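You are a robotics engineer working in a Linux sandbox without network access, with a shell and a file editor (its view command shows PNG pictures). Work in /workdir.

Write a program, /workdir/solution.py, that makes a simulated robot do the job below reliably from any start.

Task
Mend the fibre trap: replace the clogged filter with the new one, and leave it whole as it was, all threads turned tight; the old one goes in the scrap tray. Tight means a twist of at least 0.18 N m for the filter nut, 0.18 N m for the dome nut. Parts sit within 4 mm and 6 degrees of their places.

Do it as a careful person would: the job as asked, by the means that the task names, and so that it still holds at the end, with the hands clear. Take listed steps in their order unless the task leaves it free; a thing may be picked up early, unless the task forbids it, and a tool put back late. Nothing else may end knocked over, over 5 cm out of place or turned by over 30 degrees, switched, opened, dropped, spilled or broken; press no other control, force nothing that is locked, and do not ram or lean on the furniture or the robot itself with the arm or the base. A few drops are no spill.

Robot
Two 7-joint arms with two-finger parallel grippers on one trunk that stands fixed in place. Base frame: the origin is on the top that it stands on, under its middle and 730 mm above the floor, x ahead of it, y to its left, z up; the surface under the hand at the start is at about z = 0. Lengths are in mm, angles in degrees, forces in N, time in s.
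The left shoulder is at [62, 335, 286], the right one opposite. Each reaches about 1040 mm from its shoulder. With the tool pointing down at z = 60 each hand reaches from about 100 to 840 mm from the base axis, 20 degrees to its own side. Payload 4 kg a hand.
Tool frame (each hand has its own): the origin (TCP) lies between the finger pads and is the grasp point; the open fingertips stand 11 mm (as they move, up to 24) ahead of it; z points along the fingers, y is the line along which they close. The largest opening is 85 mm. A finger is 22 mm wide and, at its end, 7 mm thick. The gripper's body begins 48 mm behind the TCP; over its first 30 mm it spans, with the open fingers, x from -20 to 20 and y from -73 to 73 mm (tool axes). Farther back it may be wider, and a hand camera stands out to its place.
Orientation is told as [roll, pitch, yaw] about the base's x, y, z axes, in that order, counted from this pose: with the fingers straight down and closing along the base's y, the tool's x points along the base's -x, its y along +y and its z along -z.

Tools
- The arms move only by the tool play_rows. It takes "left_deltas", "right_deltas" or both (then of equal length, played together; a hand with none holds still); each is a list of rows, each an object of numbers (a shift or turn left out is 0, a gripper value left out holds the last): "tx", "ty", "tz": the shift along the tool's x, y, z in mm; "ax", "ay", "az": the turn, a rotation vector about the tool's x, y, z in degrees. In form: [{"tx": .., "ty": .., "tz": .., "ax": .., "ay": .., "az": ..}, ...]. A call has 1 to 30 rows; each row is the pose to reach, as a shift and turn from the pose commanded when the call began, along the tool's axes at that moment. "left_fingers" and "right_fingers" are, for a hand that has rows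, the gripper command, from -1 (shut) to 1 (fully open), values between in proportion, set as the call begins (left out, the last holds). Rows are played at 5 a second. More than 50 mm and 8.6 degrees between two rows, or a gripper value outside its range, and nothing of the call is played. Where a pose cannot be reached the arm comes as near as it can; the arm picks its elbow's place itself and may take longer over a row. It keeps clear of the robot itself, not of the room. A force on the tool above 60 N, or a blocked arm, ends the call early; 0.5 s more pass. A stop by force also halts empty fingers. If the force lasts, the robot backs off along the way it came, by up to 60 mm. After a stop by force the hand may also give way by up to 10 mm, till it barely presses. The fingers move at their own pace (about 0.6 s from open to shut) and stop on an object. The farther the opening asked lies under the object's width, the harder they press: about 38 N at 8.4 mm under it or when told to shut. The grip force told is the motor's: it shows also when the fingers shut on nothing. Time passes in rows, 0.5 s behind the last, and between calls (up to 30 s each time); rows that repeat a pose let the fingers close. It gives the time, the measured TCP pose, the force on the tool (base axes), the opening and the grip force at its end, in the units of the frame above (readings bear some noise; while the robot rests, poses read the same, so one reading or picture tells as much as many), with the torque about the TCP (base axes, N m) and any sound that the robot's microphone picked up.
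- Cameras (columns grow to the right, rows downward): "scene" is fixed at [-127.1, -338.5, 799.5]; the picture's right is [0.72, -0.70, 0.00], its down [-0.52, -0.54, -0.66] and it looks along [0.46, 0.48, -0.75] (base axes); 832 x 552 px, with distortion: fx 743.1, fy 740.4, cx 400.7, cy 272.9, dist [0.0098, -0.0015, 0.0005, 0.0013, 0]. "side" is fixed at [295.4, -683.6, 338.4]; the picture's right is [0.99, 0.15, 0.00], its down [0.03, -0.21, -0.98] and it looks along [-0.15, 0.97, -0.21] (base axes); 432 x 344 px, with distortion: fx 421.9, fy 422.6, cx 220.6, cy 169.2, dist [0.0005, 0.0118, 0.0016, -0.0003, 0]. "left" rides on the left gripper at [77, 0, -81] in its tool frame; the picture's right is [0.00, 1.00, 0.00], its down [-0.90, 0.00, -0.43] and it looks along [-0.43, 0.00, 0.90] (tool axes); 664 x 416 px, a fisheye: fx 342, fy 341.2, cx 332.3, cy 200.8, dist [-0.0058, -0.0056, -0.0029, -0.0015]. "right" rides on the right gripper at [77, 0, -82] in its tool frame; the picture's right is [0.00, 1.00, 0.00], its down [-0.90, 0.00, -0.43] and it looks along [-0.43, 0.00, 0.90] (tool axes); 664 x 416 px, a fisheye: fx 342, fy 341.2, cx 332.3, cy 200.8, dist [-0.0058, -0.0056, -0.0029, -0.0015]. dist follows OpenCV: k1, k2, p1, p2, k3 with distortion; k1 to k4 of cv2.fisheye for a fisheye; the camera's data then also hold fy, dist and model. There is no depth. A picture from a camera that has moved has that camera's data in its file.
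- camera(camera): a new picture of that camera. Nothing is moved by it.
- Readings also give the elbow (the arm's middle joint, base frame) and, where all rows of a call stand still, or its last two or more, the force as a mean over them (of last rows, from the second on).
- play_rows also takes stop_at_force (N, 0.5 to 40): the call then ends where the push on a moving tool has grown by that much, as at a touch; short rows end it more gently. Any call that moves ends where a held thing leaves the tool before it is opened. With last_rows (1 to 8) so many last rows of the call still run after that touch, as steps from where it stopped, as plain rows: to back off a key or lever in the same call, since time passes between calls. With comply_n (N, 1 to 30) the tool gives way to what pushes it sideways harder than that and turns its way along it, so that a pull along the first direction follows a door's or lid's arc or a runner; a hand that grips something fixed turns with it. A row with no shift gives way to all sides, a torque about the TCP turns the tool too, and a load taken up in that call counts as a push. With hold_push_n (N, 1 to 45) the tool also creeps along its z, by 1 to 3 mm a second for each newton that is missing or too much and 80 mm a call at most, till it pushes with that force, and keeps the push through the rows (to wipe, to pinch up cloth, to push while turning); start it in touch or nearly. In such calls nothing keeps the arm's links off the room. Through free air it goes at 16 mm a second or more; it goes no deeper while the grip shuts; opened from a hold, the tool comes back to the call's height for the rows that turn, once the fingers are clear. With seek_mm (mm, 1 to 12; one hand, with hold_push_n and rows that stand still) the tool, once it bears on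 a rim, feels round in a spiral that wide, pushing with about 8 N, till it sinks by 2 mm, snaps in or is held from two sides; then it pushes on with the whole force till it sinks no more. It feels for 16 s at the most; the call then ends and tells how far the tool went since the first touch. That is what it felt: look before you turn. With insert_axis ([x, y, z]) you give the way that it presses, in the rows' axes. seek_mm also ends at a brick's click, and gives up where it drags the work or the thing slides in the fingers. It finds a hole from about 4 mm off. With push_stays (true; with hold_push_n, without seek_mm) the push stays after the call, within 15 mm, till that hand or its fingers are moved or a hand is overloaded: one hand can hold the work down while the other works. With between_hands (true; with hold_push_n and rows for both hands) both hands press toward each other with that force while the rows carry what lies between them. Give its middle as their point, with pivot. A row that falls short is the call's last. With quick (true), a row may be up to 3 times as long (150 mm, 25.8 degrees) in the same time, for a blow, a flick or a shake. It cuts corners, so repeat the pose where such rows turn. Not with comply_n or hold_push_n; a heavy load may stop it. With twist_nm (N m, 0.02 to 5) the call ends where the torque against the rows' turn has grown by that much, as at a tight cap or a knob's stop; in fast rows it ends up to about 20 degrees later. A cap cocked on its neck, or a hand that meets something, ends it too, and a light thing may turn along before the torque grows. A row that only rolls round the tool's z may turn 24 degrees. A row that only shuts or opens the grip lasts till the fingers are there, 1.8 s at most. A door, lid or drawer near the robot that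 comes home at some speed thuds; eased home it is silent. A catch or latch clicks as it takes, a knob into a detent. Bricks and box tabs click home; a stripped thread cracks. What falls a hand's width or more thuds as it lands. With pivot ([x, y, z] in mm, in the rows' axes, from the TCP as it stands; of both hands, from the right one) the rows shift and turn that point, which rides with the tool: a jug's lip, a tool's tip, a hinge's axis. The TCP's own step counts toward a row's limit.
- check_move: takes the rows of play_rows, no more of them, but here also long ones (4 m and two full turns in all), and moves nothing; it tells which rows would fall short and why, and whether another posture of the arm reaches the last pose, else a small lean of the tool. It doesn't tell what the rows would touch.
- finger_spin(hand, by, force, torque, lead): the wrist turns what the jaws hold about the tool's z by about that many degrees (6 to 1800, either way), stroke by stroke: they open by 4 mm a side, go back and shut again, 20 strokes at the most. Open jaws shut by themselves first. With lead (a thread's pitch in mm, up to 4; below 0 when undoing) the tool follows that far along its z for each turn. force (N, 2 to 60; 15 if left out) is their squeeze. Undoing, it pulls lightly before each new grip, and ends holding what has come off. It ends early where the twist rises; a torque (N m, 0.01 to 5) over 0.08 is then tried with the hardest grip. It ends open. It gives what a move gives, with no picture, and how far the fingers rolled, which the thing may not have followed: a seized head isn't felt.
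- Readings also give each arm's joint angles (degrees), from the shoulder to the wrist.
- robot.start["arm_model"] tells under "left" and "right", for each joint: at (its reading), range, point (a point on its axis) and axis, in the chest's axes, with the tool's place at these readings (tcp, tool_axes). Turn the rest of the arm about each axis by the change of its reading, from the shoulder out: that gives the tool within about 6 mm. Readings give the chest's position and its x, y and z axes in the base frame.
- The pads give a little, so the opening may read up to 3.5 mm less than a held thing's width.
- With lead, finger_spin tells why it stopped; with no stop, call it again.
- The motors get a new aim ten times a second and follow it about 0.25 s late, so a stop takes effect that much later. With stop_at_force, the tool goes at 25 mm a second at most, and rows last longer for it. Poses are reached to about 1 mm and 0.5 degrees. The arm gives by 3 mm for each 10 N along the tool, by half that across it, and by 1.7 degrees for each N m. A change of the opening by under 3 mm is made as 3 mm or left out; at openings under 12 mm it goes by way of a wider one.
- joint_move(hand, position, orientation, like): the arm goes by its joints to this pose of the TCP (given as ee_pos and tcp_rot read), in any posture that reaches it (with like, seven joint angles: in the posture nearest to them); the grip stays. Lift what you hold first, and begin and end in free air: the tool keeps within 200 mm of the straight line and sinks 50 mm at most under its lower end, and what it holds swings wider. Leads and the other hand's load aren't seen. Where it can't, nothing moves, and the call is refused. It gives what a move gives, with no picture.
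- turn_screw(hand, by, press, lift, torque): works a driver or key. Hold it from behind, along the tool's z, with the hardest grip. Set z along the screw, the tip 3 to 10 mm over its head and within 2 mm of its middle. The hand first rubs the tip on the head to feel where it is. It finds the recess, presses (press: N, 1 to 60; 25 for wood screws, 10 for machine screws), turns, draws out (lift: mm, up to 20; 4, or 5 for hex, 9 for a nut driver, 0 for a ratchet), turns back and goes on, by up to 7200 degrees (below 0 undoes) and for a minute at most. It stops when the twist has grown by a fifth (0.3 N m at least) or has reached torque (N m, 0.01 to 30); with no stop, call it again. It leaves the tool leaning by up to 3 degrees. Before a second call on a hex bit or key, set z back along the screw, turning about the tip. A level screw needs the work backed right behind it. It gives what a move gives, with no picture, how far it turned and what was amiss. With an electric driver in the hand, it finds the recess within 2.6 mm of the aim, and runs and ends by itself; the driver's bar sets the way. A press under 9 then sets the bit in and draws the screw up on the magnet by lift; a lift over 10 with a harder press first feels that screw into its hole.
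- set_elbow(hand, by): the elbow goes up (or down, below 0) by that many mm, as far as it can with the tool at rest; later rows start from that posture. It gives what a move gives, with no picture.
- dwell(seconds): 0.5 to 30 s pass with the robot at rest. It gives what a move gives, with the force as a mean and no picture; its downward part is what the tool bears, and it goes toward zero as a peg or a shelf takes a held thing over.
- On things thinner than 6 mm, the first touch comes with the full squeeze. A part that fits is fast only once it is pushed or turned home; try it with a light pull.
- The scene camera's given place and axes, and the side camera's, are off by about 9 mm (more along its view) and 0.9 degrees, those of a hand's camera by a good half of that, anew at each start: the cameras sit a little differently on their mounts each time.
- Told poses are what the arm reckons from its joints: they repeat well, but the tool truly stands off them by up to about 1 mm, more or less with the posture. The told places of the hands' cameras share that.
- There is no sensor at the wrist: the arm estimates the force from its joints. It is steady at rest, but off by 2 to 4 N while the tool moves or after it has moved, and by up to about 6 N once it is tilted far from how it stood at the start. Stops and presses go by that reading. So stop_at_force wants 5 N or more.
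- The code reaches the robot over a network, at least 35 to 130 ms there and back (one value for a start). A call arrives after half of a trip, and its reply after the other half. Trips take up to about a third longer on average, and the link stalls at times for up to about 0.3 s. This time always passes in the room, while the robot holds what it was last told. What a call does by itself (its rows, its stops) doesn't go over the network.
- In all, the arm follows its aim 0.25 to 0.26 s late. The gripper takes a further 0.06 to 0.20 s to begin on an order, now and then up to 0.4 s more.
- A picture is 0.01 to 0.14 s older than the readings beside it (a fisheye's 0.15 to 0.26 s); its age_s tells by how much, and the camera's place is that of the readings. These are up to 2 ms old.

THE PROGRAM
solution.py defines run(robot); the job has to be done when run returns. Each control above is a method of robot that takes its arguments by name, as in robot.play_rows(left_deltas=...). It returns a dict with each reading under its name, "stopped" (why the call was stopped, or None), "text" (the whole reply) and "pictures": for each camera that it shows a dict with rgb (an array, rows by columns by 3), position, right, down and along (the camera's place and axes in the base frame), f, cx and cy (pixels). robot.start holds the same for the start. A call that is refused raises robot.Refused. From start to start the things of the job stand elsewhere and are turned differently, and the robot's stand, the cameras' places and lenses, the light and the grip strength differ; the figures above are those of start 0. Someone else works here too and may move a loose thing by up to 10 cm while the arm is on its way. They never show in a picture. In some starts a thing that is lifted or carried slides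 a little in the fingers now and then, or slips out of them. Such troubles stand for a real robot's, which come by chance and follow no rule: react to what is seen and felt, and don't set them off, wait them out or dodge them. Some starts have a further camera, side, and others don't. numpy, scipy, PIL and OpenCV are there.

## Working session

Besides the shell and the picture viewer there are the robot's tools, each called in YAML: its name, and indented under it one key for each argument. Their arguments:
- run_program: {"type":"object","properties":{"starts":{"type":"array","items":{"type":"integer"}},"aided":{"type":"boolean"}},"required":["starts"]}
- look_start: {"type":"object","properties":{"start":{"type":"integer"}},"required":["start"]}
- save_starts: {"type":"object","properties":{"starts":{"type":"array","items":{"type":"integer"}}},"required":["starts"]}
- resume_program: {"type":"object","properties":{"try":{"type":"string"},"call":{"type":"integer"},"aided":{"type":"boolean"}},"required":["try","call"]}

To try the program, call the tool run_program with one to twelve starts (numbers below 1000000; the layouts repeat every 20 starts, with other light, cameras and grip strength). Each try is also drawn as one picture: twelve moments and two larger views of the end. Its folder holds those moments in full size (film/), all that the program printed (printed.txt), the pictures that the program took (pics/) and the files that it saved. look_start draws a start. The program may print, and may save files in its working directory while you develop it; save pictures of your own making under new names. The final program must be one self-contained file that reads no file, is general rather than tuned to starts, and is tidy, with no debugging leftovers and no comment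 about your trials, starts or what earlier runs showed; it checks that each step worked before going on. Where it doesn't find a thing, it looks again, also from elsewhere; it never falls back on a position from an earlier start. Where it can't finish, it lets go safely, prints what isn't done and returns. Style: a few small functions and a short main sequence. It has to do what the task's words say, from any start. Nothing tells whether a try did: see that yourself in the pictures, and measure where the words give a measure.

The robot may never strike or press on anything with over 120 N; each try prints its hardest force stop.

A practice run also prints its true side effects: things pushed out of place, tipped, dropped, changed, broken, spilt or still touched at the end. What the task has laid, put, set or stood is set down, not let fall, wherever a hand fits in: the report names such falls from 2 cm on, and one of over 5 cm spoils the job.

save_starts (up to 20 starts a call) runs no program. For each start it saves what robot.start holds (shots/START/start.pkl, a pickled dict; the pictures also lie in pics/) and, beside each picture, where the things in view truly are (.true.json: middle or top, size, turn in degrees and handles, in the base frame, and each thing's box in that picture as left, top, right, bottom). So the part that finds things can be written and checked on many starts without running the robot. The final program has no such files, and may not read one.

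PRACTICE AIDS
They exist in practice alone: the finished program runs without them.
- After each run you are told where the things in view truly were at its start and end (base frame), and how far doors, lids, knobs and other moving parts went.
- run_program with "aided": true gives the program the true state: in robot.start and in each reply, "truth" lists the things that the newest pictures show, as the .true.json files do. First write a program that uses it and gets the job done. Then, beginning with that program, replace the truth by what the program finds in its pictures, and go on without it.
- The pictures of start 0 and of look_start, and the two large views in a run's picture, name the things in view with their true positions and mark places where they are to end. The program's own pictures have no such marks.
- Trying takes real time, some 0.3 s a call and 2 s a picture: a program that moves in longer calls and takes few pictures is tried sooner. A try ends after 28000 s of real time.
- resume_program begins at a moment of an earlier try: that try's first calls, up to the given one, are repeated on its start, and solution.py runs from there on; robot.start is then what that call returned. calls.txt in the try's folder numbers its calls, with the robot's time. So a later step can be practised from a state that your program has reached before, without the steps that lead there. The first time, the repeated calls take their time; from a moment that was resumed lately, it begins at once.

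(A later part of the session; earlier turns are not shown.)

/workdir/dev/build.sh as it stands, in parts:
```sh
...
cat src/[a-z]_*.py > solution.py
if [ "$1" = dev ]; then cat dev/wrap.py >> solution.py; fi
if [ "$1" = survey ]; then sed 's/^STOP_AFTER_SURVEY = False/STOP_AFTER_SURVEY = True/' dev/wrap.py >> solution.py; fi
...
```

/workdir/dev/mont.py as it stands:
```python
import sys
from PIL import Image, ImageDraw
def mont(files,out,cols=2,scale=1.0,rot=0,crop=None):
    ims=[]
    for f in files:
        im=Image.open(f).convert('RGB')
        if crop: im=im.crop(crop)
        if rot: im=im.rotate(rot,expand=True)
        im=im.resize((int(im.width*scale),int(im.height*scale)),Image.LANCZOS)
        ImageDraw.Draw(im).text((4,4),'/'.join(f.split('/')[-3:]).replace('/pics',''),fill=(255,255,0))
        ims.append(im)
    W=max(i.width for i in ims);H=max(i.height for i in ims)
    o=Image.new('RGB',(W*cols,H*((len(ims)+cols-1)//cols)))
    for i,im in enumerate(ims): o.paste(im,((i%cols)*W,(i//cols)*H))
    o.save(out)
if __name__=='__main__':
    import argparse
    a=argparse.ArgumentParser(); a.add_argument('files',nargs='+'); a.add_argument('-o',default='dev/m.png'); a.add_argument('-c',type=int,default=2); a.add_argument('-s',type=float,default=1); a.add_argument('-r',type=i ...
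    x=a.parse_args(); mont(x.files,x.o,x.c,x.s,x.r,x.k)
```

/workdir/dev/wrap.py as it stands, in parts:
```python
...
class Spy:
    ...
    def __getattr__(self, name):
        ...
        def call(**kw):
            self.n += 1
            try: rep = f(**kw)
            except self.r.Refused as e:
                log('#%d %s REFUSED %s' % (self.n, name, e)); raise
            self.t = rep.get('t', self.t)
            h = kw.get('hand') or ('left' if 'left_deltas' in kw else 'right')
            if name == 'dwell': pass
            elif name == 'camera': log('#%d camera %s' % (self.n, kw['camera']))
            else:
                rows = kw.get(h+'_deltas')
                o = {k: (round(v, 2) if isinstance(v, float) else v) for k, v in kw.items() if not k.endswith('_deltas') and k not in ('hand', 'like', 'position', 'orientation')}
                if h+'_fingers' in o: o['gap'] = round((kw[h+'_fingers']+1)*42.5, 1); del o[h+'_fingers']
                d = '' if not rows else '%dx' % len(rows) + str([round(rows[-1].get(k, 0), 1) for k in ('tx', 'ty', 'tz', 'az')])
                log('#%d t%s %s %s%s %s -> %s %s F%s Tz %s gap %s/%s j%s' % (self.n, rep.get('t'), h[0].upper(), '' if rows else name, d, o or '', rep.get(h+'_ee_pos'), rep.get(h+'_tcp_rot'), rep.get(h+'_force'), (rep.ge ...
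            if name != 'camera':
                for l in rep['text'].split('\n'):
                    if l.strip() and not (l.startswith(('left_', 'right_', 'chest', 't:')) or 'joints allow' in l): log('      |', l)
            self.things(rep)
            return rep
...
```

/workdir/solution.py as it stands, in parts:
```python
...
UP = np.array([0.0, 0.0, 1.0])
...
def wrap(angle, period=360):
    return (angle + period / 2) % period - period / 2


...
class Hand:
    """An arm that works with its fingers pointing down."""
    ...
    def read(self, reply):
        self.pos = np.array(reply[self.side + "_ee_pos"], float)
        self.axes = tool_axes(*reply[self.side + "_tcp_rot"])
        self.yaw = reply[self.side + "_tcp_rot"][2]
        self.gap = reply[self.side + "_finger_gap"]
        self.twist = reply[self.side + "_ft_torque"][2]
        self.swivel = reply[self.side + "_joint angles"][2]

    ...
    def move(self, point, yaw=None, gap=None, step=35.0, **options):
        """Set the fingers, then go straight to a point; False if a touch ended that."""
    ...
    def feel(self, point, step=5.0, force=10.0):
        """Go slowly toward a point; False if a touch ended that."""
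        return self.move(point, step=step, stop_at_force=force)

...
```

```bash
cd /workdir; awk '/>> remove . lid/,0' runs/018_start26/log.txt | cut -c1-220 | grep -v "truth \(clamp\|strip\|heat\|insul\)" | head -70
```

```text
>> remove . lid @487
<< choose . lid [left right] [[  70.   -400.16    0.  ] [  70.   -390.16    0.  ] [  70.   -380.16    0.  ] ... [ 310.    239.84    0.  ] [ 310.    249.84    0.  ] [ 310.    259.84    0.  ]] = [right [200.   229.84   0. 
#488 t1076.7 L 9x[2.3, -8.5, -293.0, 0.0]  -> [217.4, -259.9, 340.7] [0.0, 0.1, -150.1] F[-0.4, 0.4, 1.0] Tz 0.15 gap 41.6/0.0 j[27, 30, -97]
#489 t1079.2 L 6x[112.0, -154.4, 0.7, 0.0]  -> [237.7, -71.2, 340.4] [0.0, 0.1, -150.1] F[0.1, 0.6, -0.3] Tz 0.1 gap 41.6/0.1 j[32, 80, -86]
#490 t1084.3 L joint_move  -> [482.5, 334.2, 800.8] [0.6, 65.0, -179.5] F[1.6, 1.3, 0.1] Tz -0.27 gap 41.6/0.0 j[1, 52, 0]
#491 t1087.4 R joint_move  -> [236.8, -69.9, 340.2] [0.0, -0.1, -123.7] F[0.2, 2.1, 0.7] Tz 0.04 gap 48.4/0.0 j[-14, 99, 0]
#492 t1088.7 R 4x[0.0, 0.0, 125.0, -0.0]  -> [236.4, -70.2, 214.6] [0.0, -0.1, -123.7] F[0.8, 1.1, 1.9] Tz -0.02 gap 48.4/0.1 j[-15, 116, -2]
#493 t1090.3 R 5x[0.5, 0.6, -0.4, -33.5]  -> [237.9, -70.1, 215.1] [0.0, -0.1, -89.9] F[-0.7, 0.0, 0.6] Tz 0.12 gap 48.4/0.0 j[-19, 116, 30]
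#494 t1091.0 R 1x[-0.0, 0.7, 0.0, 0.0]  -> [238.8, -69.8, 215.3] [0.0, -0.1, -90.0] F[-0.3, -0.2, 1.0] Tz 0.04 gap 48.4/0.1 j[-19, 116, 30]
#495 t1091.8 R 1x[0.0, 0.0, 0.0, 0.0]  -> [238.7, -69.8, 215.2] [0.0, -0.1, -90.0] F[-0.3, -0.2, 1.0] Tz 0.04 gap 48.4/0.1 j[-19, 116, 30]
>> straddle right lid @495
#496 t1093.3 R 4x[0.0, 0.0, 0.0, 0.0] {'gap': 38.0} -> [238.7, -69.8, 215.2] [0.0, -0.1, -90.0] F[-0.3, -0.1, 1.0] Tz 0.04 gap 38.4/0.0 j[-19, 116, 30]
#497 t1097.5 R 18x[0.0, 0.0, 85.2, 0.0] {'stop_at_force': 10.0} -> [238.7, -69.7, 130.0] [0.0, -0.1, -90.1] F[1.4, 0.7, 1.8] Tz 0.02 gap 38.4/0.0 j[-17, 124, 25]
#499 camera right
   see LID confirm r 8 [237.8  -70.05  85.  ] yaw 0.0 q 0.52 d [-0.06  0.14  0.  ] err [ 0.8  -0.05  0.  ] tyaw -90.0 tilt 0
#500 t1099.3 R 1x[-0.2, -0.8, 0.0, 0.0]  -> [237.9, -70.0, 130.2] [0.0, -0.1, -90.0] F[1.1, 0.5, 1.7] Tz 0.08 gap 38.4/0.1 j[-17, 124, 24]
#501 t1101.1 R 6x[0.0, 0.0, 15.7, 0.0] {'stop_at_force': 10.0} -> [237.7, -70.2, 114.3] [0.0, -0.1, -90.0] F[1.0, 1.5, 1.7] Tz 0.29 gap 38.4/0.0 j[-17, 126, 23]
>> lift right lid @501
#502 t1102.4 R 2x[0.0, 0.0, 0.0, 0.0] {'gap': 0.0} -> [237.7, -70.1, 114.4] [0.0, -0.1, -90.0] F[1.0, 1.6, 1.5] Tz 0.15 gap 24.0/34.3 j[-17, 126, 23]
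      truth foam sleeve [237.0, -70.0, 50.0] yaw -90.0 tilt 0 [16.0, 85.0]
      truth filter lid [238.0, -70.0, 91.0] yaw -90.0 tilt 0 [85.0, 98.0]
#503 t1105.0 R 10x[0.0, 0.0, -37.0, 0.0] {'stop_at_force': 15} -> [238.0, -69.9, 151.6] [0.0, -0.1, -90.1] F[-0.5, 0.0, 0.1] Tz -0.06 gap 24.0/33.6 j[-19, 122, 26]
      truth foam sleeve [238.0, -69.0, 88.0] yaw -90.0 tilt 0 [53.0, 122.0]
      truth filter lid [238.0, -69.0, 129.0] yaw -90.0 tilt 0 [122.0, 135.0]
      truth foam sleeve [238.0, -70.0, 87.0] yaw -90.0 tilt 0 [53.0, 122.0]
      truth filter lid [238.0, -70.0, 128.0] yaw -90.0 tilt 0 [122.0, 135.0]
#505 camera right
      truth clogged filter [238.0, -70.0, 48.0] yaw -90.0 tilt 0 [14.0, 82.0]
   see LID check_load r 12 [238.81 -70.22 121.9 ] yaw 0.0 q 0.60 d [0.81 0.03 0.  ] err [ 0.81 -0.22 -0.1 ] tyaw -90.0 tilt 0
   load lid hang [ 0.13  0.91 29.4 ] skew 90.00 free [ 1.41  0.78 27.43] share 0.63 gap 24.0
>> set_down . right @505
<< choose . lid [right] [[  70.   -400.16    0.  ] [  70.   -390.16    0.  ] [  70.   -380.16    0.  ] ... [ 310.    239.84    0.  ] [ 310.    249.84    0.  ] [ 310.    259.84    0.  ]] = [right [200.   229.84   0.  ] 22
#506 t1107.3 R 2x[0.0, 0.0, -63.4, 0.0]  -> [237.9, -70.2, 215.4] [0.0, -0.1, -90.1] F[2.0, 1.7, 1.8] Tz 0.09 gap 24.0/33.7 j[-20, 116, 30]
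      truth foam sleeve [238.0, -70.0, 151.0] yaw -90.0 tilt 0 [117.0, 186.0]
      truth filter lid [238.0, -70.0, 193.0] yaw -90.0 tilt 0 [186.0, 199.0]
#507 t1109.1 R 6x[0.0, -0.7, 0.4, 44.9]  -> [237.2, -70.3, 214.4] [0.0, 0.0, -135.0] F[2.1, 0.4, 0.7] Tz -0.02 gap 24.0/33.6 j[-15, 116, -13]
      truth foam sleeve [237.0, -70.0, 151.0] yaw -135.0 tilt 0 [116.0, 185.0]
      truth filter lid [237.0, -70.0, 192.0] yaw -135.0 tilt 0 [185.0, 198.0]
#508 t1111.4 R 9x[185.9, -238.4, 0.0, 0.0]  -> [200.2, 230.3, 214.3] [0.1, 0.0, -134.9] F[0.6, 1.0, 0.8] Tz 0.11 gap 24.0/33.6 j[-14, 63, -37]
      truth foam sleeve [201.0, 231.0, 150.0] yaw -135.0 tilt 0 [116.0, 185.0]
      truth filter lid [201.0, 230.0, 191.0] yaw -135.0 tilt 0 [185.0, 198.0]
#509 t1112.2 R 1x[-0.5, 0.2, -0.7, 0.0]  -> [199.8, 229.4, 215.6] [0.0, 0.0, -134.9] F[0.6, 0.9, 0.5] Tz -0.12 gap 24.0/33.6 j[-14, 64, -37]
      truth foam sleeve [200.0, 230.0, 152.0] yaw -135.0 tilt 0 [117.0, 186.0]
      truth filter lid [200.0, 229.0, 193.0] yaw -135.0 tilt 0 [186.0, 199.0]
#510 t1112.9 R 1x[0.0, 0.0, 0.0, 0.0]  -> [199.7, 229.4, 215.2] [0.0, 0.0, -134.9] F[0.6, 0.8, 0.3] Tz -0.11 gap 24.0/33.9 j[-14, 64, -37]
      truth foam sleeve [200.0, 230.0, 151.0] yaw -135.0 tilt 0 [117.0, 186.0]
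      truth filter lid [200.0, 229.0, 192.0] yaw -135.0 tilt 0 [186.0, 199.0]
#512 camera right
   see TRAY watch r 8 [321.9  246.22  -0.  ] yaw -67.3 q 0.33 d [ 0.66  1.62 -0.  ] err [-0.1   0.22 -0.  ] tyaw -67.0 tilt 0
   see TRAY locate r 115 [321.9  246.22  -0.  ] yaw -67.3 q 0.33 d [ 0.66  1.62 -0.  ] err [-0.1   0.22 -0.  ] tyaw -67.0 tilt 0
   see TRAY locate r 115 [306.85 216.99  -0.  ] yaw -37.8 q 0.23 d [-14.39 -27.61  -0.  ] err [-15.15 -29.01  -0.  ] tyaw -67.0 tilt 0
<< locate . scrap tray [.] 115 0.65 = False cpu 0.3
   see DOME_NUT watch r 8 [311.25  99.67   0.  ] yaw -0.0 q 0.86 d [ 0.23 -0.23  0.  ] err [ 1.25 -0.33  0.  ] tyaw -7.0 tilt 0
   see DOME watch r 8 [148.48 140.11  -0.  ] yaw 164.9 q 0.28 d [-0.18 -0.69  0.  ] err [ 0.48 -0.89 -0.  ] tyaw -15.0 tilt 0
   see DOME locate r 115 [220.99  75.01  -0.  ] yaw 104.4 q 0.30 d [ 72.33 -65.79   0.  ] err [ 72.99 -65.99  -0.  ] tyaw -15.0 tilt 0
   see DOME locate r 115 [ 95.84 118.24  -0.  ] yaw 209.8 q 0.27 d [-52.81 -22.56   0.  ] err [-52.16 -22.76  -0.  ] tyaw -15.0 tilt 0
<< locate . dome [.] 115 0.65 = False cpu 4.1
<< watch . right = False cpu 4.4
#514 camera right
   see LID check_load r 12 [200.43 229.01 185.9 ] yaw -44.9 q 0.62 d [0.1  0.16 0.  ] err [ 0.43  0.01 -0.1 ] tyaw -135.0 tilt 0
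   load lid hang [ 0.31  0.87 29.4 ] skew 90.00 free [ 0.49  1.   29.11] share 0.62 gap 24.0
#515 t1120.3 R 1x[0.2, -0.6, 0.0, 0.1]  -> [199.3, 230.3, 215.5] [0.0, 0.0, -134.9] F[0.6, 0.8, 0.6] Tz -0.02 gap 24.0/33.9 j[-14, 63, -37]
      truth foam sleeve [199.0, 231.0, 151.0] yaw -135.0 tilt 0 [117.0, 186.0]
      truth filter lid [200.0, 231.0, 193.0] yaw -135.0 tilt 0 [186.0, 199.0]
#516 t1125.0 R 20x[0.0, 0.0, 99.5, 0.0] {'stop_at_force': 10.0} -> [199.7, 229.9, 115.2] [0.0, 0.0, -134.9] F[0.5, 1.4, 0.5] Tz 0.16 gap 24.0/34.2 j[-13, 72, -38]
      truth foam sleeve [200.0, 230.0, 51.0] yaw -135.0 tilt 1 [16.0, 86.0]
      truth filter lid [200.0, 230.0, 93.0] yaw -135.0 tilt 0 [86.0, 99.0]
#517 t1126.8 R 15x[0.4, -0.4, 74.3, 0.0] {'stop_at_force': 10.0} -> [199.7, 231.2, 98.1] [0.0, 0.0, -134.9] F[0.5, 1.7, 1.8] Tz 0.1 gap 24.0/34.1 j[-12, 73, -38]
      | stopped in row 6 (right hand): the force on the tool changed by as much as was asked; the commanded pose now lies on the row's line, as far along as the tool got
      truth foam sleeve [200.0, 232.0, 34.0] yaw -135.0 tilt 0 [0.0, 69.0]
```

```bash
cd /workdir; awk '/>> remove . lid/,0' runs/018_start24/log.txt | cut -c1-220 | grep -v "truth \(clamp\|strip\|heat\|insul\)" | grep -v "^#.*\(camera\|t[0-9]\)" | head -70
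```

```text
>> remove . lid @472
<< choose . lid [left right] [[  70.   -350.63    0.  ] [  70.   -340.63    0.  ] [  70.   -330.63    0.  ] ... [ 310.    289.37    0.  ] [ 310.    299.37    0.  ] [ 310.    309.37    0.  ]] = [right [ 70.   169.37   0. 
>> straddle right lid @477
   see LID confirm r 8 [237.87 -20.25  85.  ] yaw 0.0 q 0.61 d [0.27 0.55 0.  ] err [ 0.87 -0.25  0.  ] tyaw -90.0 tilt 0
>> lift right lid @492
      truth foam sleeve [238.0, -20.0, 51.0] yaw -90.0 tilt 0 [16.0, 85.0]
      truth filter lid [238.0, -20.0, 92.0] yaw -90.0 tilt 0 [85.0, 98.0]
      truth foam sleeve [238.0, -21.0, 88.0] yaw -90.0 tilt 0 [53.0, 122.0]
      truth filter lid [238.0, -21.0, 129.0] yaw -90.0 tilt 0 [122.0, 136.0]
      truth filter lid [237.0, -21.0, 129.0] yaw -90.0 tilt 0 [122.0, 135.0]
      truth clogged filter [237.0, -20.0, 48.0] yaw -90.0 tilt 0 [14.0, 82.0]
   see LID check_load r 12 [238.16 -21.11 121.9 ] yaw -0.0 q 0.57 d [ 0.49 -0.36  0.  ] err [ 1.16 -0.11 -0.1 ] tyaw -90.0 tilt 0
   load lid hang [-0.51  0.71 29.7 ] skew 90.20 free [ 0.49  0.72 28.04] share 0.64 gap 24.0
>> set_down . right @496
<< choose . lid [right] [[  70.   -350.63    0.  ] [  70.   -340.63    0.  ] [  70.   -330.63    0.  ] ... [ 310.    289.37    0.  ] [ 310.    299.37    0.  ] [ 310.    309.37    0.  ]] = [right [ 70.   169.37   0.  ] 15
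      truth foam sleeve [238.0, -20.0, 151.0] yaw -90.0 tilt 0 [117.0, 186.0]
      truth filter lid [238.0, -20.0, 192.0] yaw -90.0 tilt 0 [186.0, 199.0]
      truth foam sleeve [237.0, -21.0, 150.0] yaw 150.0 tilt 1 [115.0, 185.0]
      truth filter lid [237.0, -21.0, 192.0] yaw 150.0 tilt 0 [185.0, 198.0]
      truth foam sleeve [171.0, 136.0, 41.0] yaw -94.0 tilt 165 [-2.0, 83.0]
      truth filter lid [70.0, 170.0, 191.0] yaw 150.0 tilt 0 [185.0, 198.0]
      truth filter lid [71.0, 168.0, 193.0] yaw 150.0 tilt 0 [186.0, 199.0]
      truth filter lid [71.0, 169.0, 192.0] yaw 150.0 tilt 0 [186.0, 199.0]
      truth filter lid [70.0, 169.0, 192.0] yaw 150.0 tilt 0 [186.0, 199.0]
   see TRAY watch r 8 [263.95 231.7   -0.  ] yaw -92.4 q 0.30 d [-1.35  0.82  0.  ] err [-1.05 -1.3  -0.  ] tyaw -92.0 tilt 0
   see TRAY locate r 115 [263.95 231.7   -0.  ] yaw -92.4 q 0.30 d [-1.35  0.82  0.  ] err [-1.05 -1.3  -0.  ] tyaw -92.0 tilt 0
   see TRAY locate r 115 [257.38 213.08  -0.  ] yaw -92.4 q 0.21 d [ -7.92 -17.8    0.  ] err [ -7.62 -19.92  -0.  ] tyaw -92.0 tilt 0
<< locate . scrap tray [.] 115 0.65 = False cpu 0.2
   see DOME_NUT watch r 8 [119.04 150.15   0.  ] yaw -0.0 q 0.78 d [0.32 0.91 0.  ] err [1.04 0.15 0.  ] tyaw -68.0 tilt 0
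   see DOME_NUT watch r 8 [  97.39 -125.95    0.  ] yaw -0.0 q 0.12 d [-0.94 -5.85  0.  ] err [-0.61 -5.95  0.  ] tyaw -8.0 tilt 0
   see DOME_NUT locate r 115 [ 32.37 -92.24   0.  ] yaw 0.0 q 0.34 d [-65.97  27.87   0.  ] err [-65.63  27.76   0.  ] tyaw -8.0 tilt 0
   see DOME_NUT locate r 115 [ 24.6  -48.15   0.  ] yaw 0.0 q 0.26 d [-73.74  71.95   0.  ] err [-73.4   71.85   0.  ] tyaw -8.0 tilt 0
<< locate . right dome nut [.] 115 0.65 = False cpu 0.1
   see FILTER_NUT watch r 8 [159.89 180.36   0.  ] yaw -0.0 q 0.73 d [-0.2   0.67  0.  ] err [ 0.89 -0.64  0.  ] tyaw -98.0 tilt 0
<< watch . right = False cpu 0.3
   see LID check_load r 12 [ 71.13 167.32 185.6 ] yaw 240.3 q 0.62 d [ 1.22 -1.02  0.  ] err [ 1.13 -1.68 -0.4 ] tyaw 150.0 tilt 0
   load lid hang [ 1.06  0.98 29.7 ] skew 90.20 free [ 1.74  0.83 28.75] share 0.68 gap 24.0
      truth filter lid [69.0, 170.0, 192.0] yaw 150.0 tilt 0 [186.0, 199.0]
      truth filter lid [70.0, 171.0, 192.0] yaw 150.0 tilt 0 [185.0, 199.0]
      truth filter lid [69.0, 171.0, 192.0] yaw 150.0 tilt 0 [185.0, 199.0]
      truth filter lid [69.0, 171.0, 93.0] yaw 150.0 tilt 0 [86.0, 99.0]
      truth filter lid [69.0, 172.0, 19.0] yaw 150.0 tilt 0 [12.0, 25.0]
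      truth filter lid [69.0, 172.0, 7.0] yaw 150.0 tilt 0 [0.0, 13.0]
      truth filter lid [69.0, 173.0, 6.0] yaw 150.0 tilt 0 [0.0, 13.0]
      truth filter lid [69.0, 173.0, 7.0] yaw 150.0 tilt 0 [0.0, 13.0]
   see LID confirm r 8 [ 69.05 171.32  -0.  ] yaw -0.0 q 0.62 d [-0.43  0.21 -0.  ] err [ 0.05 -1.68 -0.  ] tyaw 150.0 tilt 0
>> remove . sleeve @517
<< choose . sleeve [left right] [[  70.   -350.63    0.  ] [  70.   -340.63    0.  ] [  70.   -330.63    0.  ] ... [ 310.    289.37    0.  ] [ 310.    299.37    0.  ] [ 310.    309.37    0.  ]] = [right [130.    99.37   
>> straddle right sleeve @522
   see SLEEVE confirm r 8 [244.04 -15.71  16.  ] yaw 0.0 q 0.04 d [ 6.43  5.09 -0.  ] err [  73.04 -151.71   18.  ] tyaw -94.0 tilt 165
!! straddle the sleeve is not where it should be @526
!! remove the sleeve is not where it should be @526
>> recover . @526
>> remove . sleeve @528
<< choose . sleeve [left right] [[  70.   -350.63    0.  ] [  70.   -340.63    0.  ] [  70.   -330.63    0.  ] ... [ 310.    289.37    0.  ] [ 310.    299.37    0.  ] [ 310.    309.37    0.  ]] = [right [130.    99.37   
>> straddle right sleeve @530
   see SLEEVE confirm r 8 [244.29 -15.5   16.  ] yaw -0.0 q 0.03 d [ 6.68  5.3  -0.  ] err [  73.29 -151.5    18.  ] tyaw -94.0 tilt 165
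!! straddle the sleeve is not where it should be @534
!! remove the sleeve is not where it should be @534
>> recover . @534
>> remove . sleeve @536
<< choose . sleeve [left right] [[  70.   -350.63    0.  ] [  70.   -340.63    0.  ] [  70.   -330.63    0.  ] ... [ 310.    289.37    0.  ] [ 310.    299.37    0.  ] [ 310.    309.37    0.  ]] = [right [130.    99.37   
>> straddle right sleeve @538
   see SLEEVE confirm r 8 [242.7  -16.31  16.  ] yaw 0.0 q 0.03 d [ 5.09  4.5  -0.  ] err [  71.7  -152.31   18.  ] tyaw -94.0 tilt 165
!! straddle the sleeve is not where it should be @542
!! remove the sleeve is not where it should be @542
>> recover . @542
```

```bash
cd /workdir; for r in 010 011 012 013; do echo "=== $r"; sed -n '/^def run/,$p' runs/${r}_start0/solution.py | cut -c1-220; done | head -90; grep "truth f\(oam\|ilter lid\)" runs/010_start0/printed.txt | head -20; ls runs/018_start26/pics | grep png | tail -8; ls runs/018_start26/film
```

```text
=== 010
def run(robot):
    r0 = robot.dwell(seconds=0.5)
    robot = Spy(robot)
    L, R = Arm(robot, 'left', r0), Arm(robot, 'right', r0)
    cam = lambda c='left': robot.camera(camera=c)
    C = (236, 30)
    L.shift(20, step=5); cam()
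    put(L, (135, 30), 27, 90, 44)
    L.move([*C, 230], 90, gap=76); cam()
    L.move([*C, 150]); cam()
    L.move([*C, 105], step=10); L.settle([*C, 105]); cam()
    L.grip(50, 3); cam()
    L.shift(4, step=2); L.shift(20, step=5); cam(); L.shift(40, step=10); cam(); cam('scene'); cam('side')
    put(L, (300, 190), 22, 90, 76)
    L.move([*C, 230], 90, gap=76); cam()
    L.move([*C, 150]); cam(); cam('side'); cam('scene')
=== 011
def run(robot):
    r0 = robot.dwell(seconds=0.5)
    robot = Spy(robot)
    L, R = Arm(robot, 'left', r0), Arm(robot, 'right', r0)
    cam = lambda c='left': robot.camera(camera=c)
    C = (236, 30)
    L.move([*C, 80], 90, step=15, gap=62); L.settle([*C, 80]); cam()
    L.grip(0); cam()
    L.shift(4, step=2); L.shift(20, step=5); L.move([*C, 200], step=15); cam()
    L.move([336, 334, 200], 180); cam()
    L.move([336, 334, 80], step=25); L.shift(-16, step=1, stop_at_force=6); L.grip(62); L.move([336, 334, 220]); cam()
    L.move([*C, 220], 90); cam(); L.move([*C, 150], 90); cam()
    L.move([*C, 220], 90); L.move([294, -162, 220], 90); cam()
    L.move([294, -162, 120]); cam(); L.move([294, -162, 66], step=15); L.settle([294, -162, 66]); cam()
    L.grip(0); cam(); L.move([294, -162, 200]); L.move([*C, 200]); cam()
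    L.move([*C, 110], step=10, stop_at_force=8); cam()
    L.move([*C, 70], step=2, stop_at_force=8); cam()
    L.shift(2); wiggle(L); L.shift(-6, step=1, stop_at_force=8)
    L.grip(62); L.move([*C, 150]); cam()
=== 012
def run(robot):
    r0 = robot.dwell(seconds=0.5)
    robot = Spy(robot)
    L, R = Arm(robot, 'left', r0), Arm(robot, 'right', r0)
    cam = lambda c='left': robot.camera(camera=c)
    C = (236, 30); S = (302.3, 191); P = (240, -135)
    robot.quiet = True
    L.move([*C, 200]); L.move([*S, 200], 90, gap=44); cam(); L.move([*S, 130]); cam(); L.move([*S, 98], step=10); L.settle([*S, 98]); cam()
    robot.quiet = False
    L.grip(0); cam(); L.shift(20, step=5); cam()
    robot.quiet = True
    L.move([*S, 200]); L.move([*P, 200]); L.move([*P, 40], step=30)
    robot.quiet = False
    L.shift(-16, step=1, stop_at_force=6); cam()
    robot.quiet = True
    L.grip(44); L.move([*P, 70]); cam(); L.move([*P, 200]); cam()
    L.move([*S, 200], gap=76); cam(); L.move([*S, 120]); cam(); L.move([*S, 68], step=15); L.settle([*S, 68]); cam()
    robot.quiet = False
    L.grip(52, 3); cam(); L.grip(0); cam(); L.move([*S, 200]); L.move([*C, 200]); cam()
    tol(L, C, 160, 78, [(0, 0), (1.5, 0), (3, 0), (0, -3), (0, 0)])
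    L.move([*C, 78], step=3, stop_at_force=8); cam()
    robot.quiet = True
    L.grip(76); L.move([*C, 200]); cam()
    L.move([*P, 200], gap=44); L.move([*P, 29], step=30); L.settle([*P, 29]); cam()
    robot.quiet = False
    L.grip(0); cam(); L.move([*P, 200]); L.move([*C, 200]); cam()
    tol(L, C, 146, 110, [(0, 0), (0.8, 0), (1.6, 0), (2.4, 0), (0, -1.6), (0, 1.6)], step=1.5)
    L.move([C[0]+2.5, C[1]+1.5, 143])
    L.play([(L.aim_pos, L.aim_axes)]*2, hold_push_n=8, seek_mm=5); cam()
=== 013
def run(robot):
    r0 = robot.dwell(seconds=0.5)
    robot = Spy(robot)
    L, R = Arm(robot, 'left', r0), Arm(robot, 'right', r0)
    cam = lambda c='left': robot.camera(camera=c)
    def Q(v): robot.quiet = v
    C = (236, 30); P = (240, -135)
    Q(1); L.move([235.5, 31.4, 126]); L.move([235.5, 31.4, 200], step=10); L.move([*P, 200]); L.move([*P, 40], step=30)
    L.shift(-16, step=1, stop_at_force=6); L.grip(44); L.move([*P, 200]); L.move([*C, 200], gap=74); L.move([*C, 84], step=20); L.settle([*C, 84]); cam(); Q(0)
    L.grip(54.5, 3); cam(); L.move([*C, 200], step=10); cam()
    tol(L, C, 160, 78, [(0, 0), (1.5, 0), (3, 0), (0, -2), (0, 2), (0, 0)], step=3)
    L.move([*C, 78], step=3, stop_at_force=8); cam()
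    Q(1); L.grip(76); L.move([*C, 200]); cam()
    L.move([*P, 200], gap=44); L.move([*P, 29], step=30); L.settle([*P, 29]); Q(0)
    L.grip(0); L.move([*P, 200]); L.move([*C, 200]); L.move([235.5, 31.3, 143]); L.settle([235.5, 31.3, 143]); cam()
    L.move([235.5, 31.3, 108], step=1.5, stop_at_force=8)
      truth foam sleeve [237.0, 30.0, 50.0] yaw -90.0 tilt 0 [16.0, 85.0] [57.0, 57.0, 69.0]
      truth filter lid [237.0, 30.0, 91.0] yaw -90.0 tilt 0 [85.0, 98.0] [58.0, 58.0, 13.0]
      truth foam sleeve [237.0, 30.0, 55.0] yaw -90.0 tilt 0 [20.0, 89.0] [57.0, 57.0, 69.0]
      truth filter lid [237.0, 30.0, 96.0] yaw -90.0 tilt 0 [89.0, 102.0] [58.0, 58.0, 13.0]
      truth foam sleeve [237.0, 30.0, 75.0] yaw -90.0 tilt 0 [40.0, 109.0] [57.0, 57.0, 69.0]
      truth filter lid [237.0, 30.0, 116.0] yaw -90.0 tilt 0 [109.0, 122.0] [58.0, 58.0, 13.0]
      truth foam sleeve [237.0, 30.0, 115.0] yaw -90.0 tilt 0 [80.0, 149.0] [57.0, 57.0, 69.0]
      truth filter lid [237.0, 30.0, 156.0] yaw -90.0 tilt 0 [149.0, 162.0] [58.0, 58.0, 13.0]
      truth foam sleeve [237.0, 29.0, 175.0] yaw -90.0 tilt 0 [140.0, 209.0] [57.0, 57.0, 69.0]
      truth filter lid [237.0, 29.0, 216.0] yaw -90.0 tilt 0 [209.0, 222.0] [58.0, 58.0, 13.0]
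      truth foam sleeve [301.0, 191.0, 176.0] yaw -90.0 tilt 0 [141.0, 211.0] [57.0, 57.0, 69.0]
      truth filter lid [301.0, 190.0, 217.0] yaw -90.0 tilt 0 [210.0, 224.0] [58.0, 58.0, 13.0]
      truth foam sleeve [301.0, 190.0, 176.0] yaw -90.0 tilt 0 [141.0, 211.0] [57.0, 57.0, 69.0]
      truth foam sleeve [303.0, 192.0, 31.0] yaw -94.0 tilt 0 [-3.0, 66.0] [57.0, 57.0, 69.0]
      truth filter lid [302.0, 191.0, 69.0] yaw -91.0 tilt 0 [62.0, 75.0] [58.0, 58.0, 13.0]
      truth foam sleeve [304.0, 192.0, 32.0] yaw -96.0 tilt 0 [-2.0, 67.0] [57.0, 57.0, 69.0]
      truth filter lid [303.0, 191.0, 71.0] yaw -91.0 tilt 0 [65.0, 78.0] [58.0, 58.0, 13.0]
      truth foam sleeve [303.0, 192.0, 34.0] yaw -98.0 tilt 0 [0.0, 69.0] [57.0, 57.0, 69.0]
      truth filter lid [303.0, 191.0, 75.0] yaw -91.0 tilt 0 [69.0, 82.0] [58.0, 58.0, 13.0]
      truth foam sleeve [303.0, 192.0, 35.0] yaw -98.0 tilt 0 [0.0, 69.0] [57.0, 57.0, 69.0]
540_left.png
552_right.png
558_right.png
566_right.png
568_right.png
573_right.png
579_right.png
581_right.png
00_0s.png
01_44s.png
02_90s.png
03_138s.png
04_193s.png
05_272s.png
06_379s.png
07_529s.png
08_725s.png
09_849s.png
10_1001s.png
11_1151s.png
```

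```bash
cd /workdir; python3 dev/mont.py runs/018_start26/pics/{499,505,514}_right.png runs/018_start26/film/11*.png -o dev/m1.png -c 2 -s 1.1
```

```text
Traceback (most recent call last):
  File "/workdir/dev/mont.py", line 19, in <module>
    x=a.parse_args(); mont(x.files,x.o,x.c,x.s,x.r,x.k)
                      ~~~~^^^^^^^^^^^^^^^^^^^^^^^^^^^^^
  File "/workdir/dev/mont.py", line 6, in mont
    im=Image.open(f).convert('RGB')
       ~~~~~~~~~~^^^
FileNotFoundError: [Errno 2] No such file or directory: 'runs/018_start26/pics/499_right.png'
```

View /workdir/dev/m1.png

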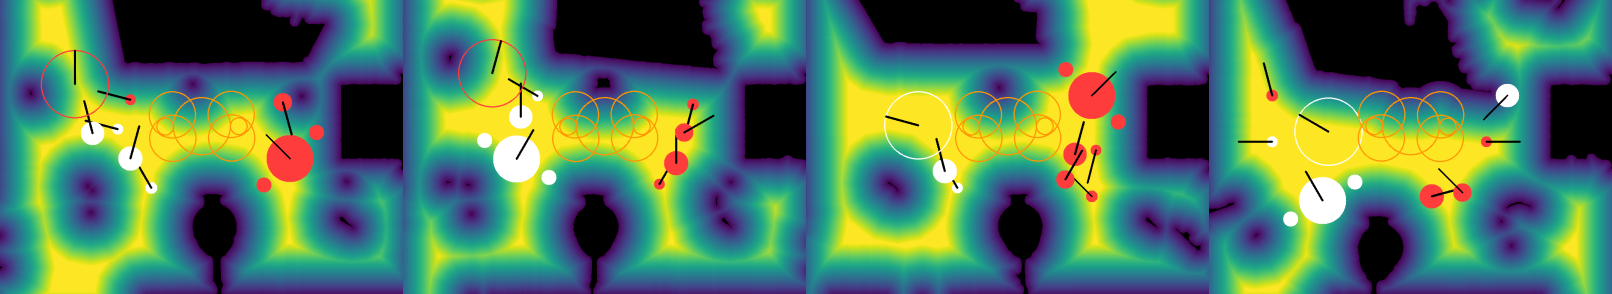

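```bash
cd /workdir; python3 dev/mont.py runs/018_start26/pics/{552,558,568}_right.png runs/018_start26/film/11*.png -o dev/m1.png -c 2 -s 1.1; tail -50 runs/018_start26/calls.txt | cut -c1-120 | head -24; awk '/>> remove . lid/,0' runs/018_start25/log.txt | cut -c1-220 | grep -v "truth \(clamp\|strip\|heat\|insul\)" | sed -n 8,40p
```

```text
485 1072.8 s play_rows
486 1073.9 s dwell
487 1073.9 s camera
488 1076.7 s play_rows
489 1079.2 s play_rows
490 1084.3 s joint_move
491 1087.4 s joint_move
492 1088.7 s play_rows
493 1090.3 s play_rows
494 1091.0 s play_rows
495 1091.8 s play_rows
496 1093.3 s play_rows
497 1097.5 s play_rows
498 1098.5 s dwell
499 1098.6 s camera
500 1099.3 s play_rows
501 1101.1 s play_rows
502 1102.4 s play_rows
503 1105.0 s play_rows
504 1106.0 s dwell
505 1106.0 s camera
506 1107.3 s play_rows
507 1109.1 s play_rows
508 1111.4 s play_rows
#482 t1071.7 R 4x[0.0, 0.0, 0.0, 0.0] {'gap': 38.0} -> [236.3, 30.7, 215.4] [0.3, 0.1, -90.0] F[0.9, 0.4, -1.3] Tz -0.09 gap 38.0/0.1 j[-20, 102, 18]
#483 t1075.9 R 18x[0.0, 0.0, 85.4, 0.0] {'stop_at_force': 10.0} -> [236.0, 30.6, 129.7] [0.3, 0.1, -90.0] F[1.4, -0.1, 0.5] Tz -0.18 gap 38.0/0.1 j[-18, 109, 14]
#485 camera right
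   see LID confirm r 8 [235.56  30.9   85.  ] yaw 0.0 q 0.52 d [0.35 0.55 0.  ] err [-1.44  0.9   0.  ] tyaw -90.0 tilt 0
#486 t1077.8 R 1x[0.2, -0.4, 0.0, -0.0]  -> [235.1, 31.1, 129.7] [0.3, 0.1, -90.0] F[1.9, -0.1, 0.9] Tz -0.2 gap 38.0/0.0 j[-18, 109, 14]
#487 t1078.6 R 1x[-0.1, 0.3, 0.0, -0.0]  -> [235.2, 31.0, 129.6] [0.3, 0.1, -90.0] F[1.8, -0.1, 0.9] Tz -0.21 gap 38.0/0.2 j[-18, 109, 14]
#488 t1079.4 R 1x[-0.1, 0.3, 0.0, -0.0]  -> [236.3, 30.5, 129.5] [0.3, 0.1, -90.0] F[1.3, -0.1, 0.8] Tz -0.19 gap 38.0/0.0 j[-18, 109, 14]
#489 t1080.1 R 1x[0.3, -0.5, 0.0, -0.0]  -> [235.3, 31.1, 129.7] [0.3, 0.1, -90.0] F[1.2, -0.4, 0.3] Tz -0.08 gap 38.0/0.1 j[-18, 109, 14]
#490 t1080.9 R 1x[-0.1, 0.2, 0.0, -0.0]  -> [235.8, 30.8, 129.6] [0.3, 0.1, -89.5] F[0.1, 1.0, 0.9] Tz -0.04 gap 38.0/0.0 j[-18, 109, 14]
#491 t1082.7 R 6x[0.0, 0.0, 15.1, 0.0] {'stop_at_force': 10.0} -> [235.8, 30.9, 114.5] [0.3, 0.0, -89.5] F[-0.7, 0.1, 0.3] Tz -0.12 gap 38.0/0.1 j[-18, 110, 13]
#492 t1083.4 R 1x[0.0, -0.2, 0.0, 0.3]  -> [235.7, 30.9, 114.4] [0.2, 0.0, -90.0] F[-1.1, -0.3, 0.8] Tz 0.01 gap 38.0/0.1 j[-17, 110, 13]
>> lift right lid @492
#493 t1084.6 R 2x[0.0, 0.0, 0.0, 0.0] {'gap': 0.0} -> [235.8, 30.9, 114.3] [0.3, 0.0, -90.0] F[0.3, -0.3, 0.4] Tz 0.0 gap 24.0/37.9 j[-17, 110, 13]
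      truth foam sleeve [237.0, 30.0, 50.0] yaw -90.0 tilt 0 [16.0, 85.0]
      truth filter lid [236.0, 30.0, 91.0] yaw -90.0 tilt 0 [85.0, 98.0]
#494 t1087.2 R 10x[0.0, 0.0, -37.0, 0.0] {'stop_at_force': 15} -> [235.9, 31.4, 151.6] [0.2, 0.1, -90.0] F[0.8, -0.7, 0.5] Tz -0.01 gap 24.0/38.0 j[-19, 108, 15]
      truth foam sleeve [237.0, 31.0, 88.0] yaw -90.0 tilt 0 [53.0, 122.0]
      truth filter lid [237.0, 31.0, 129.0] yaw -90.0 tilt 0 [122.0, 135.0]
      truth foam sleeve [237.0, 30.0, 87.0] yaw -90.0 tilt 0 [53.0, 122.0]
      truth filter lid [236.0, 30.0, 128.0] yaw -90.0 tilt 0 [122.0, 135.0]
#496 camera right
      truth clogged filter [237.0, 30.0, 48.0] yaw -90.0 tilt 0 [14.0, 82.0]
   see LID check_load r 12 [234.7   29.84 121.9 ] yaw 0.0 q 0.54 d [-0.81 -1.47 -0.  ] err [-1.3  -0.16 -0.1 ] tyaw -90.0 tilt 0
   load lid hang [-1.46 -1.2  29.3 ] skew 90.00 free [-1.91 -1.14 29.86] share 0.56 gap 24.0
>> set_down . right @496
<< choose . lid [right] [[  70.   -299.92    0.  ] [  70.   -289.92    0.  ] [  70.   -279.92    0.  ] ... [ 310.    340.08    0.  ] [ 310.    350.08    0.  ] [ 310.    360.08    0.  ]] = [right [170.   210.08   0.  ] 16
#497 t1089.5 R 2x[0.0, 0.0, -63.4, 0.0]  -> [235.5, 30.6, 215.5] [0.2, 0.0, -90.0] F[0.6, -0.2, 0.1] Tz -0.07 gap 24.0/37.5 j[-21, 102, 17]
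      truth foam sleeve [237.0, 30.0, 152.0] yaw -90.0 tilt 0 [117.0, 186.0]
      truth filter lid [236.0, 30.0, 193.0] yaw -90.0 tilt 0 [186.0, 199.0]
#498 t1092.8 R 14x[-0.5, 0.7, 0.5, 105.0]  -> [236.5, 30.6, 214.9] [-0.1, -0.2, 165.0] F[-0.5, -1.2, -0.7] Tz -0.13 gap 24.0/37.4 j[0, 102, -78]
      truth foam sleeve [236.0, 30.0, 151.0] yaw 165.0 tilt 0 [116.0, 186.0]
      truth filter lid [236.0, 31.0, 192.0] yaw 165.0 tilt 0 [185.0, 199.0]
#499 t1094.6 R 6x[-110.5, -156.7, 0.0, 0.0]  -> [170.4, 210.2, 214.0] [0.0, -0.1, 165.2] F[0.5, -0.9, 0.8] Tz -0.03 gap 24.0/37.3 j[0, 71, -92]
```

View /workdir/dev/m1.png

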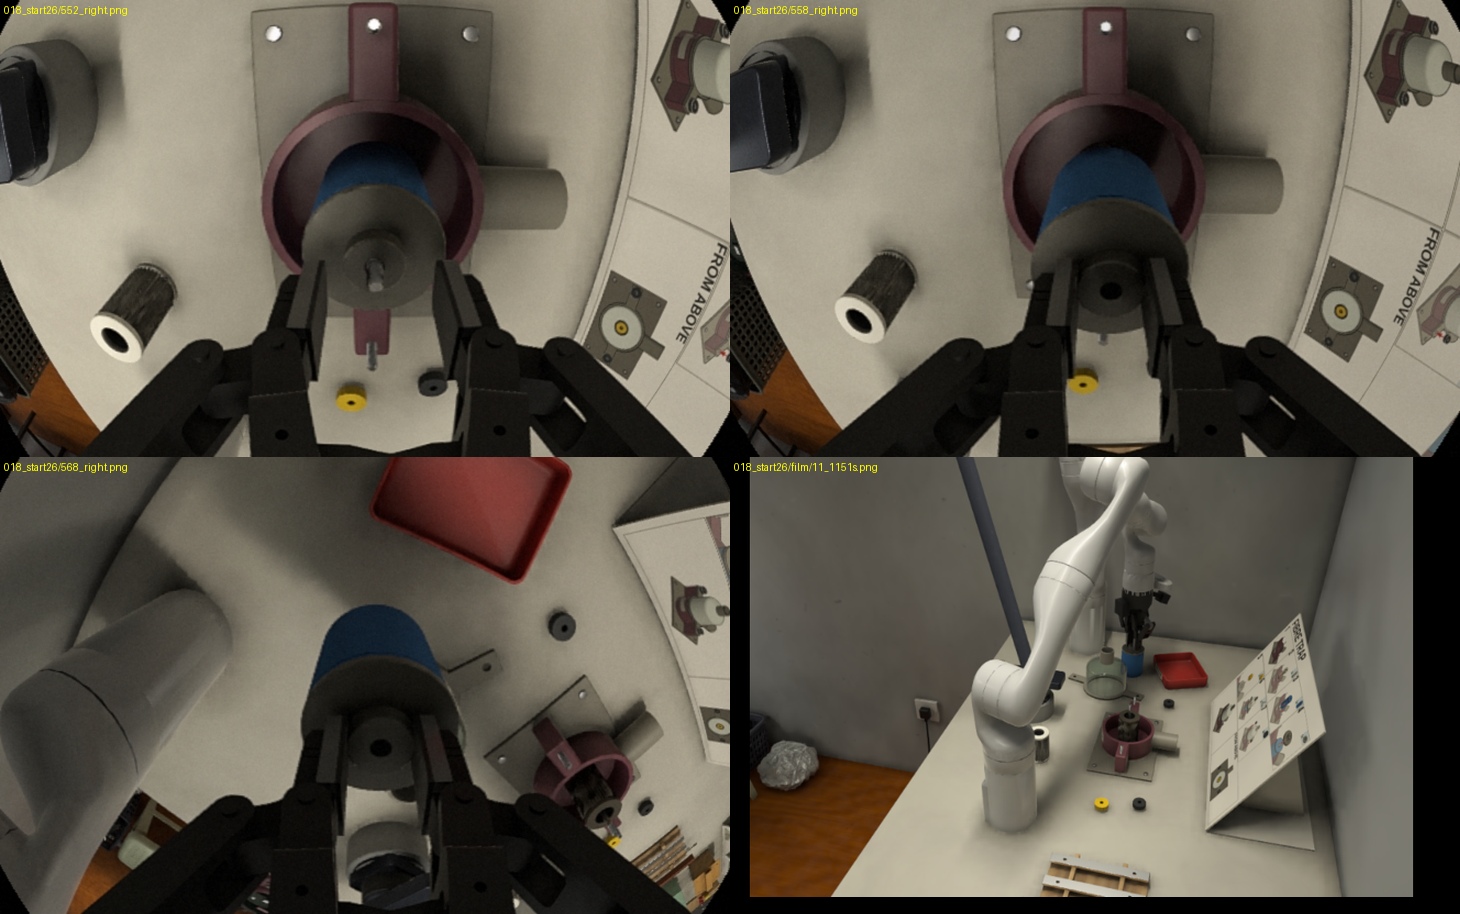

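```bash
cd /workdir; python3 - <<'E'
s=open('dev/wrap.py').read()
s=s.replace("            self.n += 1\n","            self.n += 1\n")
open('dev/wrap.py','w').write(s)
E
cat > dev/xb.sh <<'E'
#!/bin/bash
# build an experiment: sources + wrapper + file that defines experiment(robot)
cd /workdir
cat src/[a-z]_*.py dev/wrap.py $1 > solution.py
cat >> solution.py <<'F'
_run = experiment
F
python3 -m py_compile solution.py
E
chmod +x dev/xb.sh
cat > dev/y1.py <<'E'
def sl(robot, tag):
    robot.camera(camera='right')
    T = {t['name']: t for t in robot.truth}
    print(tag, *[(n[:8], T[n]['foot_top_z'][0], T[n]['yaw']) for n in ('filter lid', 'foam sleeve', 'clogged filter') if n in T])
def experiment(robot):
    robot.start = robot.dwell(seconds=0.5)
    h = Hand(robot, 'right'); p = h.pos.copy()
    sl(robot, 'start')
    h.move(p + 10*UP, step=3); sl(robot, 'up')
    for k in range(3): robot.dwell(seconds=20); sl(robot, 'wait')
    h.feel(p - 4*UP, 1.5, 6); sl(robot, 'pressed'); print(h.pos - p)
    h.move(p + 10*UP, step=3); sl(robot, 'up')
    h.feel(p - 4*UP, 1.5, 6); sl(robot, 'pressed')
    h.move(h.aim, -70); sl(robot, 'twisted'); h.move(h.aim, -90); sl(robot, 'twisted')
    h.move(p + 10*UP, step=3); sl(robot, 'up')
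    h.feel(p - 8*UP, 1.5, 15); sl(robot, 'pressed'); print(h.pos - p)
    h.move(h.aim, -40); sl(robot, 'twisted'); h.move(h.aim, -90); sl(robot, 'twisted')
    h.move(p + 10*UP, step=3); sl(robot, 'up')
    h.move(p + 32*UP, step=3); sl(robot, 'up')
    for d in (3, 6, 9, 12):
        h.feel(p + [d, 0, 32], 1, 8); sl(robot, 'side')
E
dev/xb.sh dev/y1.py
```

```text
(no output)
```

resume_program:
  try: "018_start26"
  call: 502
  aided: true

```text
start 26: the program ran to its end; ended at 1193 s after 40 calls; force stops 0; side effects: ft disc is still touched; picture: runs/019_start26/film.png
truly, at the start (base frame, mm): new filter middle [62.0, -156.0, 34.0], turned -102.0 degrees; foam sleeve middle [237.0, -70.0, 51.0], turned -90.0 degrees; filter lid middle [237.0, -70.0, 92.0], turned -90.0 degrees; trap dome middle [237.0, -70.0, 106.0], turned -90.0 degrees; filter nut middle [237.0, -70.0, 105.0], turned -90.0 degrees; dome nut middle [237.0, 18.0, 63.0], turned -90.0 degrees; dome nut middle [237.0, -158.0, 63.0], turned -90.0 degrees; scrap tray top [322.0, 246.0, 4.0], turned -67.0 degrees; fibre trap leaflet middle [510.0, -71.0, 133.0], turned -89.0 degrees; scrap tray middle [322.0, 246.0, 15.0], turned -67.0 degrees; clamp bar middle [247.0, -427.0, 21.0], turned 0.0 degrees; clamp bar middle [247.0, -475.0, 21.0], turned 0.0 degrees; heating strip middle [247.0, -520.0, 19.0], turned 0.0 degrees; strip holder middle [247.0, -493.0, 9.0], turned -90.0 degrees; insulating bar middle [247.0, -562.0, 25.0], turned 0.0 degrees
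truly, at the end (base frame, mm): new filter middle [62.0, -156.0, 34.0], turned -102.0 degrees; foam sleeve middle [246.0, -70.0, 80.0], turned -90.0 degrees; filter lid middle [250.0, -70.0, 124.0], turned -90.0 degrees; trap dome middle [148.0, 141.0, 56.0], turned -15.0 degrees; filter nut middle [220.0, -269.0, 7.0], turned 84.0 degrees; dome nut middle [310.0, 100.0, 7.0], turned -7.0 degrees; dome nut middle [290.0, -250.0, 7.0], turned 25.0 degrees; clogged filter middle [241.0, -70.0, 50.0], turned -78.0 degrees; scrap tray top [322.0, 246.0, 4.0], turned -67.0 degrees; fibre trap leaflet middle [510.0, -71.0, 133.0], turned -89.0 degrees; scrap tray middle [322.0, 246.0, 15.0], turned -67.0 degrees; clamp bar middle [247.0, -427.0, 21.0], turned 0.0 degrees; clamp bar middle [247.0, -475.0, 21.0], turned 0.0 degrees; strip holder middle [247.0, -493.0, 9.0], turned -90.0 degrees
start ('filter l', 85.0, -90.0) ('foam sle', 16.0, -90.0)
up ('filter l', 95.0, -90.0) ('foam sle', 26.0, -90.0)
wait ('filter l', 95.0, -90.0) ('foam sle', 26.0, -90.0)
wait ('filter l', 95.0, -90.0) ('foam sle', 25.0, -90.0)
wait ('filter l', 95.0, -90.0) ('foam sle', 25.0, -90.0)
pressed ('filter l', 85.0, -90.0) ('foam sle', 16.0, -90.0)
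[-0.3 -0.3  0. ]
up ('filter l', 95.0, -90.0) ('foam sle', 26.0, -90.0)
pressed ('filter l', 85.0, -90.0) ('foam sle', 16.0, -90.0)
twisted ('filter l', 85.0, -70.0) ('foam sle', 16.0, -70.0)
twisted ('filter l', 85.0, -90.0) ('foam sle', 16.0, -90.0)
up ('filter l', 94.0, -90.0) ('foam sle', 25.0, -90.0)
pressed ('filter l', 85.0, -90.0) ('foam sle', 16.0, -90.0)
[-0.1  0.   0. ]
twisted ('filter l', 85.0, -40.0) ('foam sle', 16.0, -40.0)
twisted ('filter l', 85.0, -90.0) ('foam sle', 16.0, -90.0)
up ('filter l', 94.0, -90.0) ('foam sle', 25.0, -90.0)
up ('filter l', 117.0, -90.0) ('foam sle', 48.0, -90.0) ('clogged ', 14.0, -79.0)
side ('filter l', 117.0, -90.0) ('foam sle', 48.0, -90.0) ('clogged ', 14.0, -78.0)
side ('filter l', 116.0, -90.0) ('foam sle', 47.0, -90.0) ('clogged ', 14.0, -78.0)
side ('filter l', 116.0, -90.0) ('foam sle', 44.0, -90.0) ('clogged ', 14.0, -78.0)
side ('filter l', 116.0, -90.0) ('foam sle', 42.0, -90.0) ('clogged ', 13.0, -78.0)
calls 40 t 1192.7 cpu 1
```

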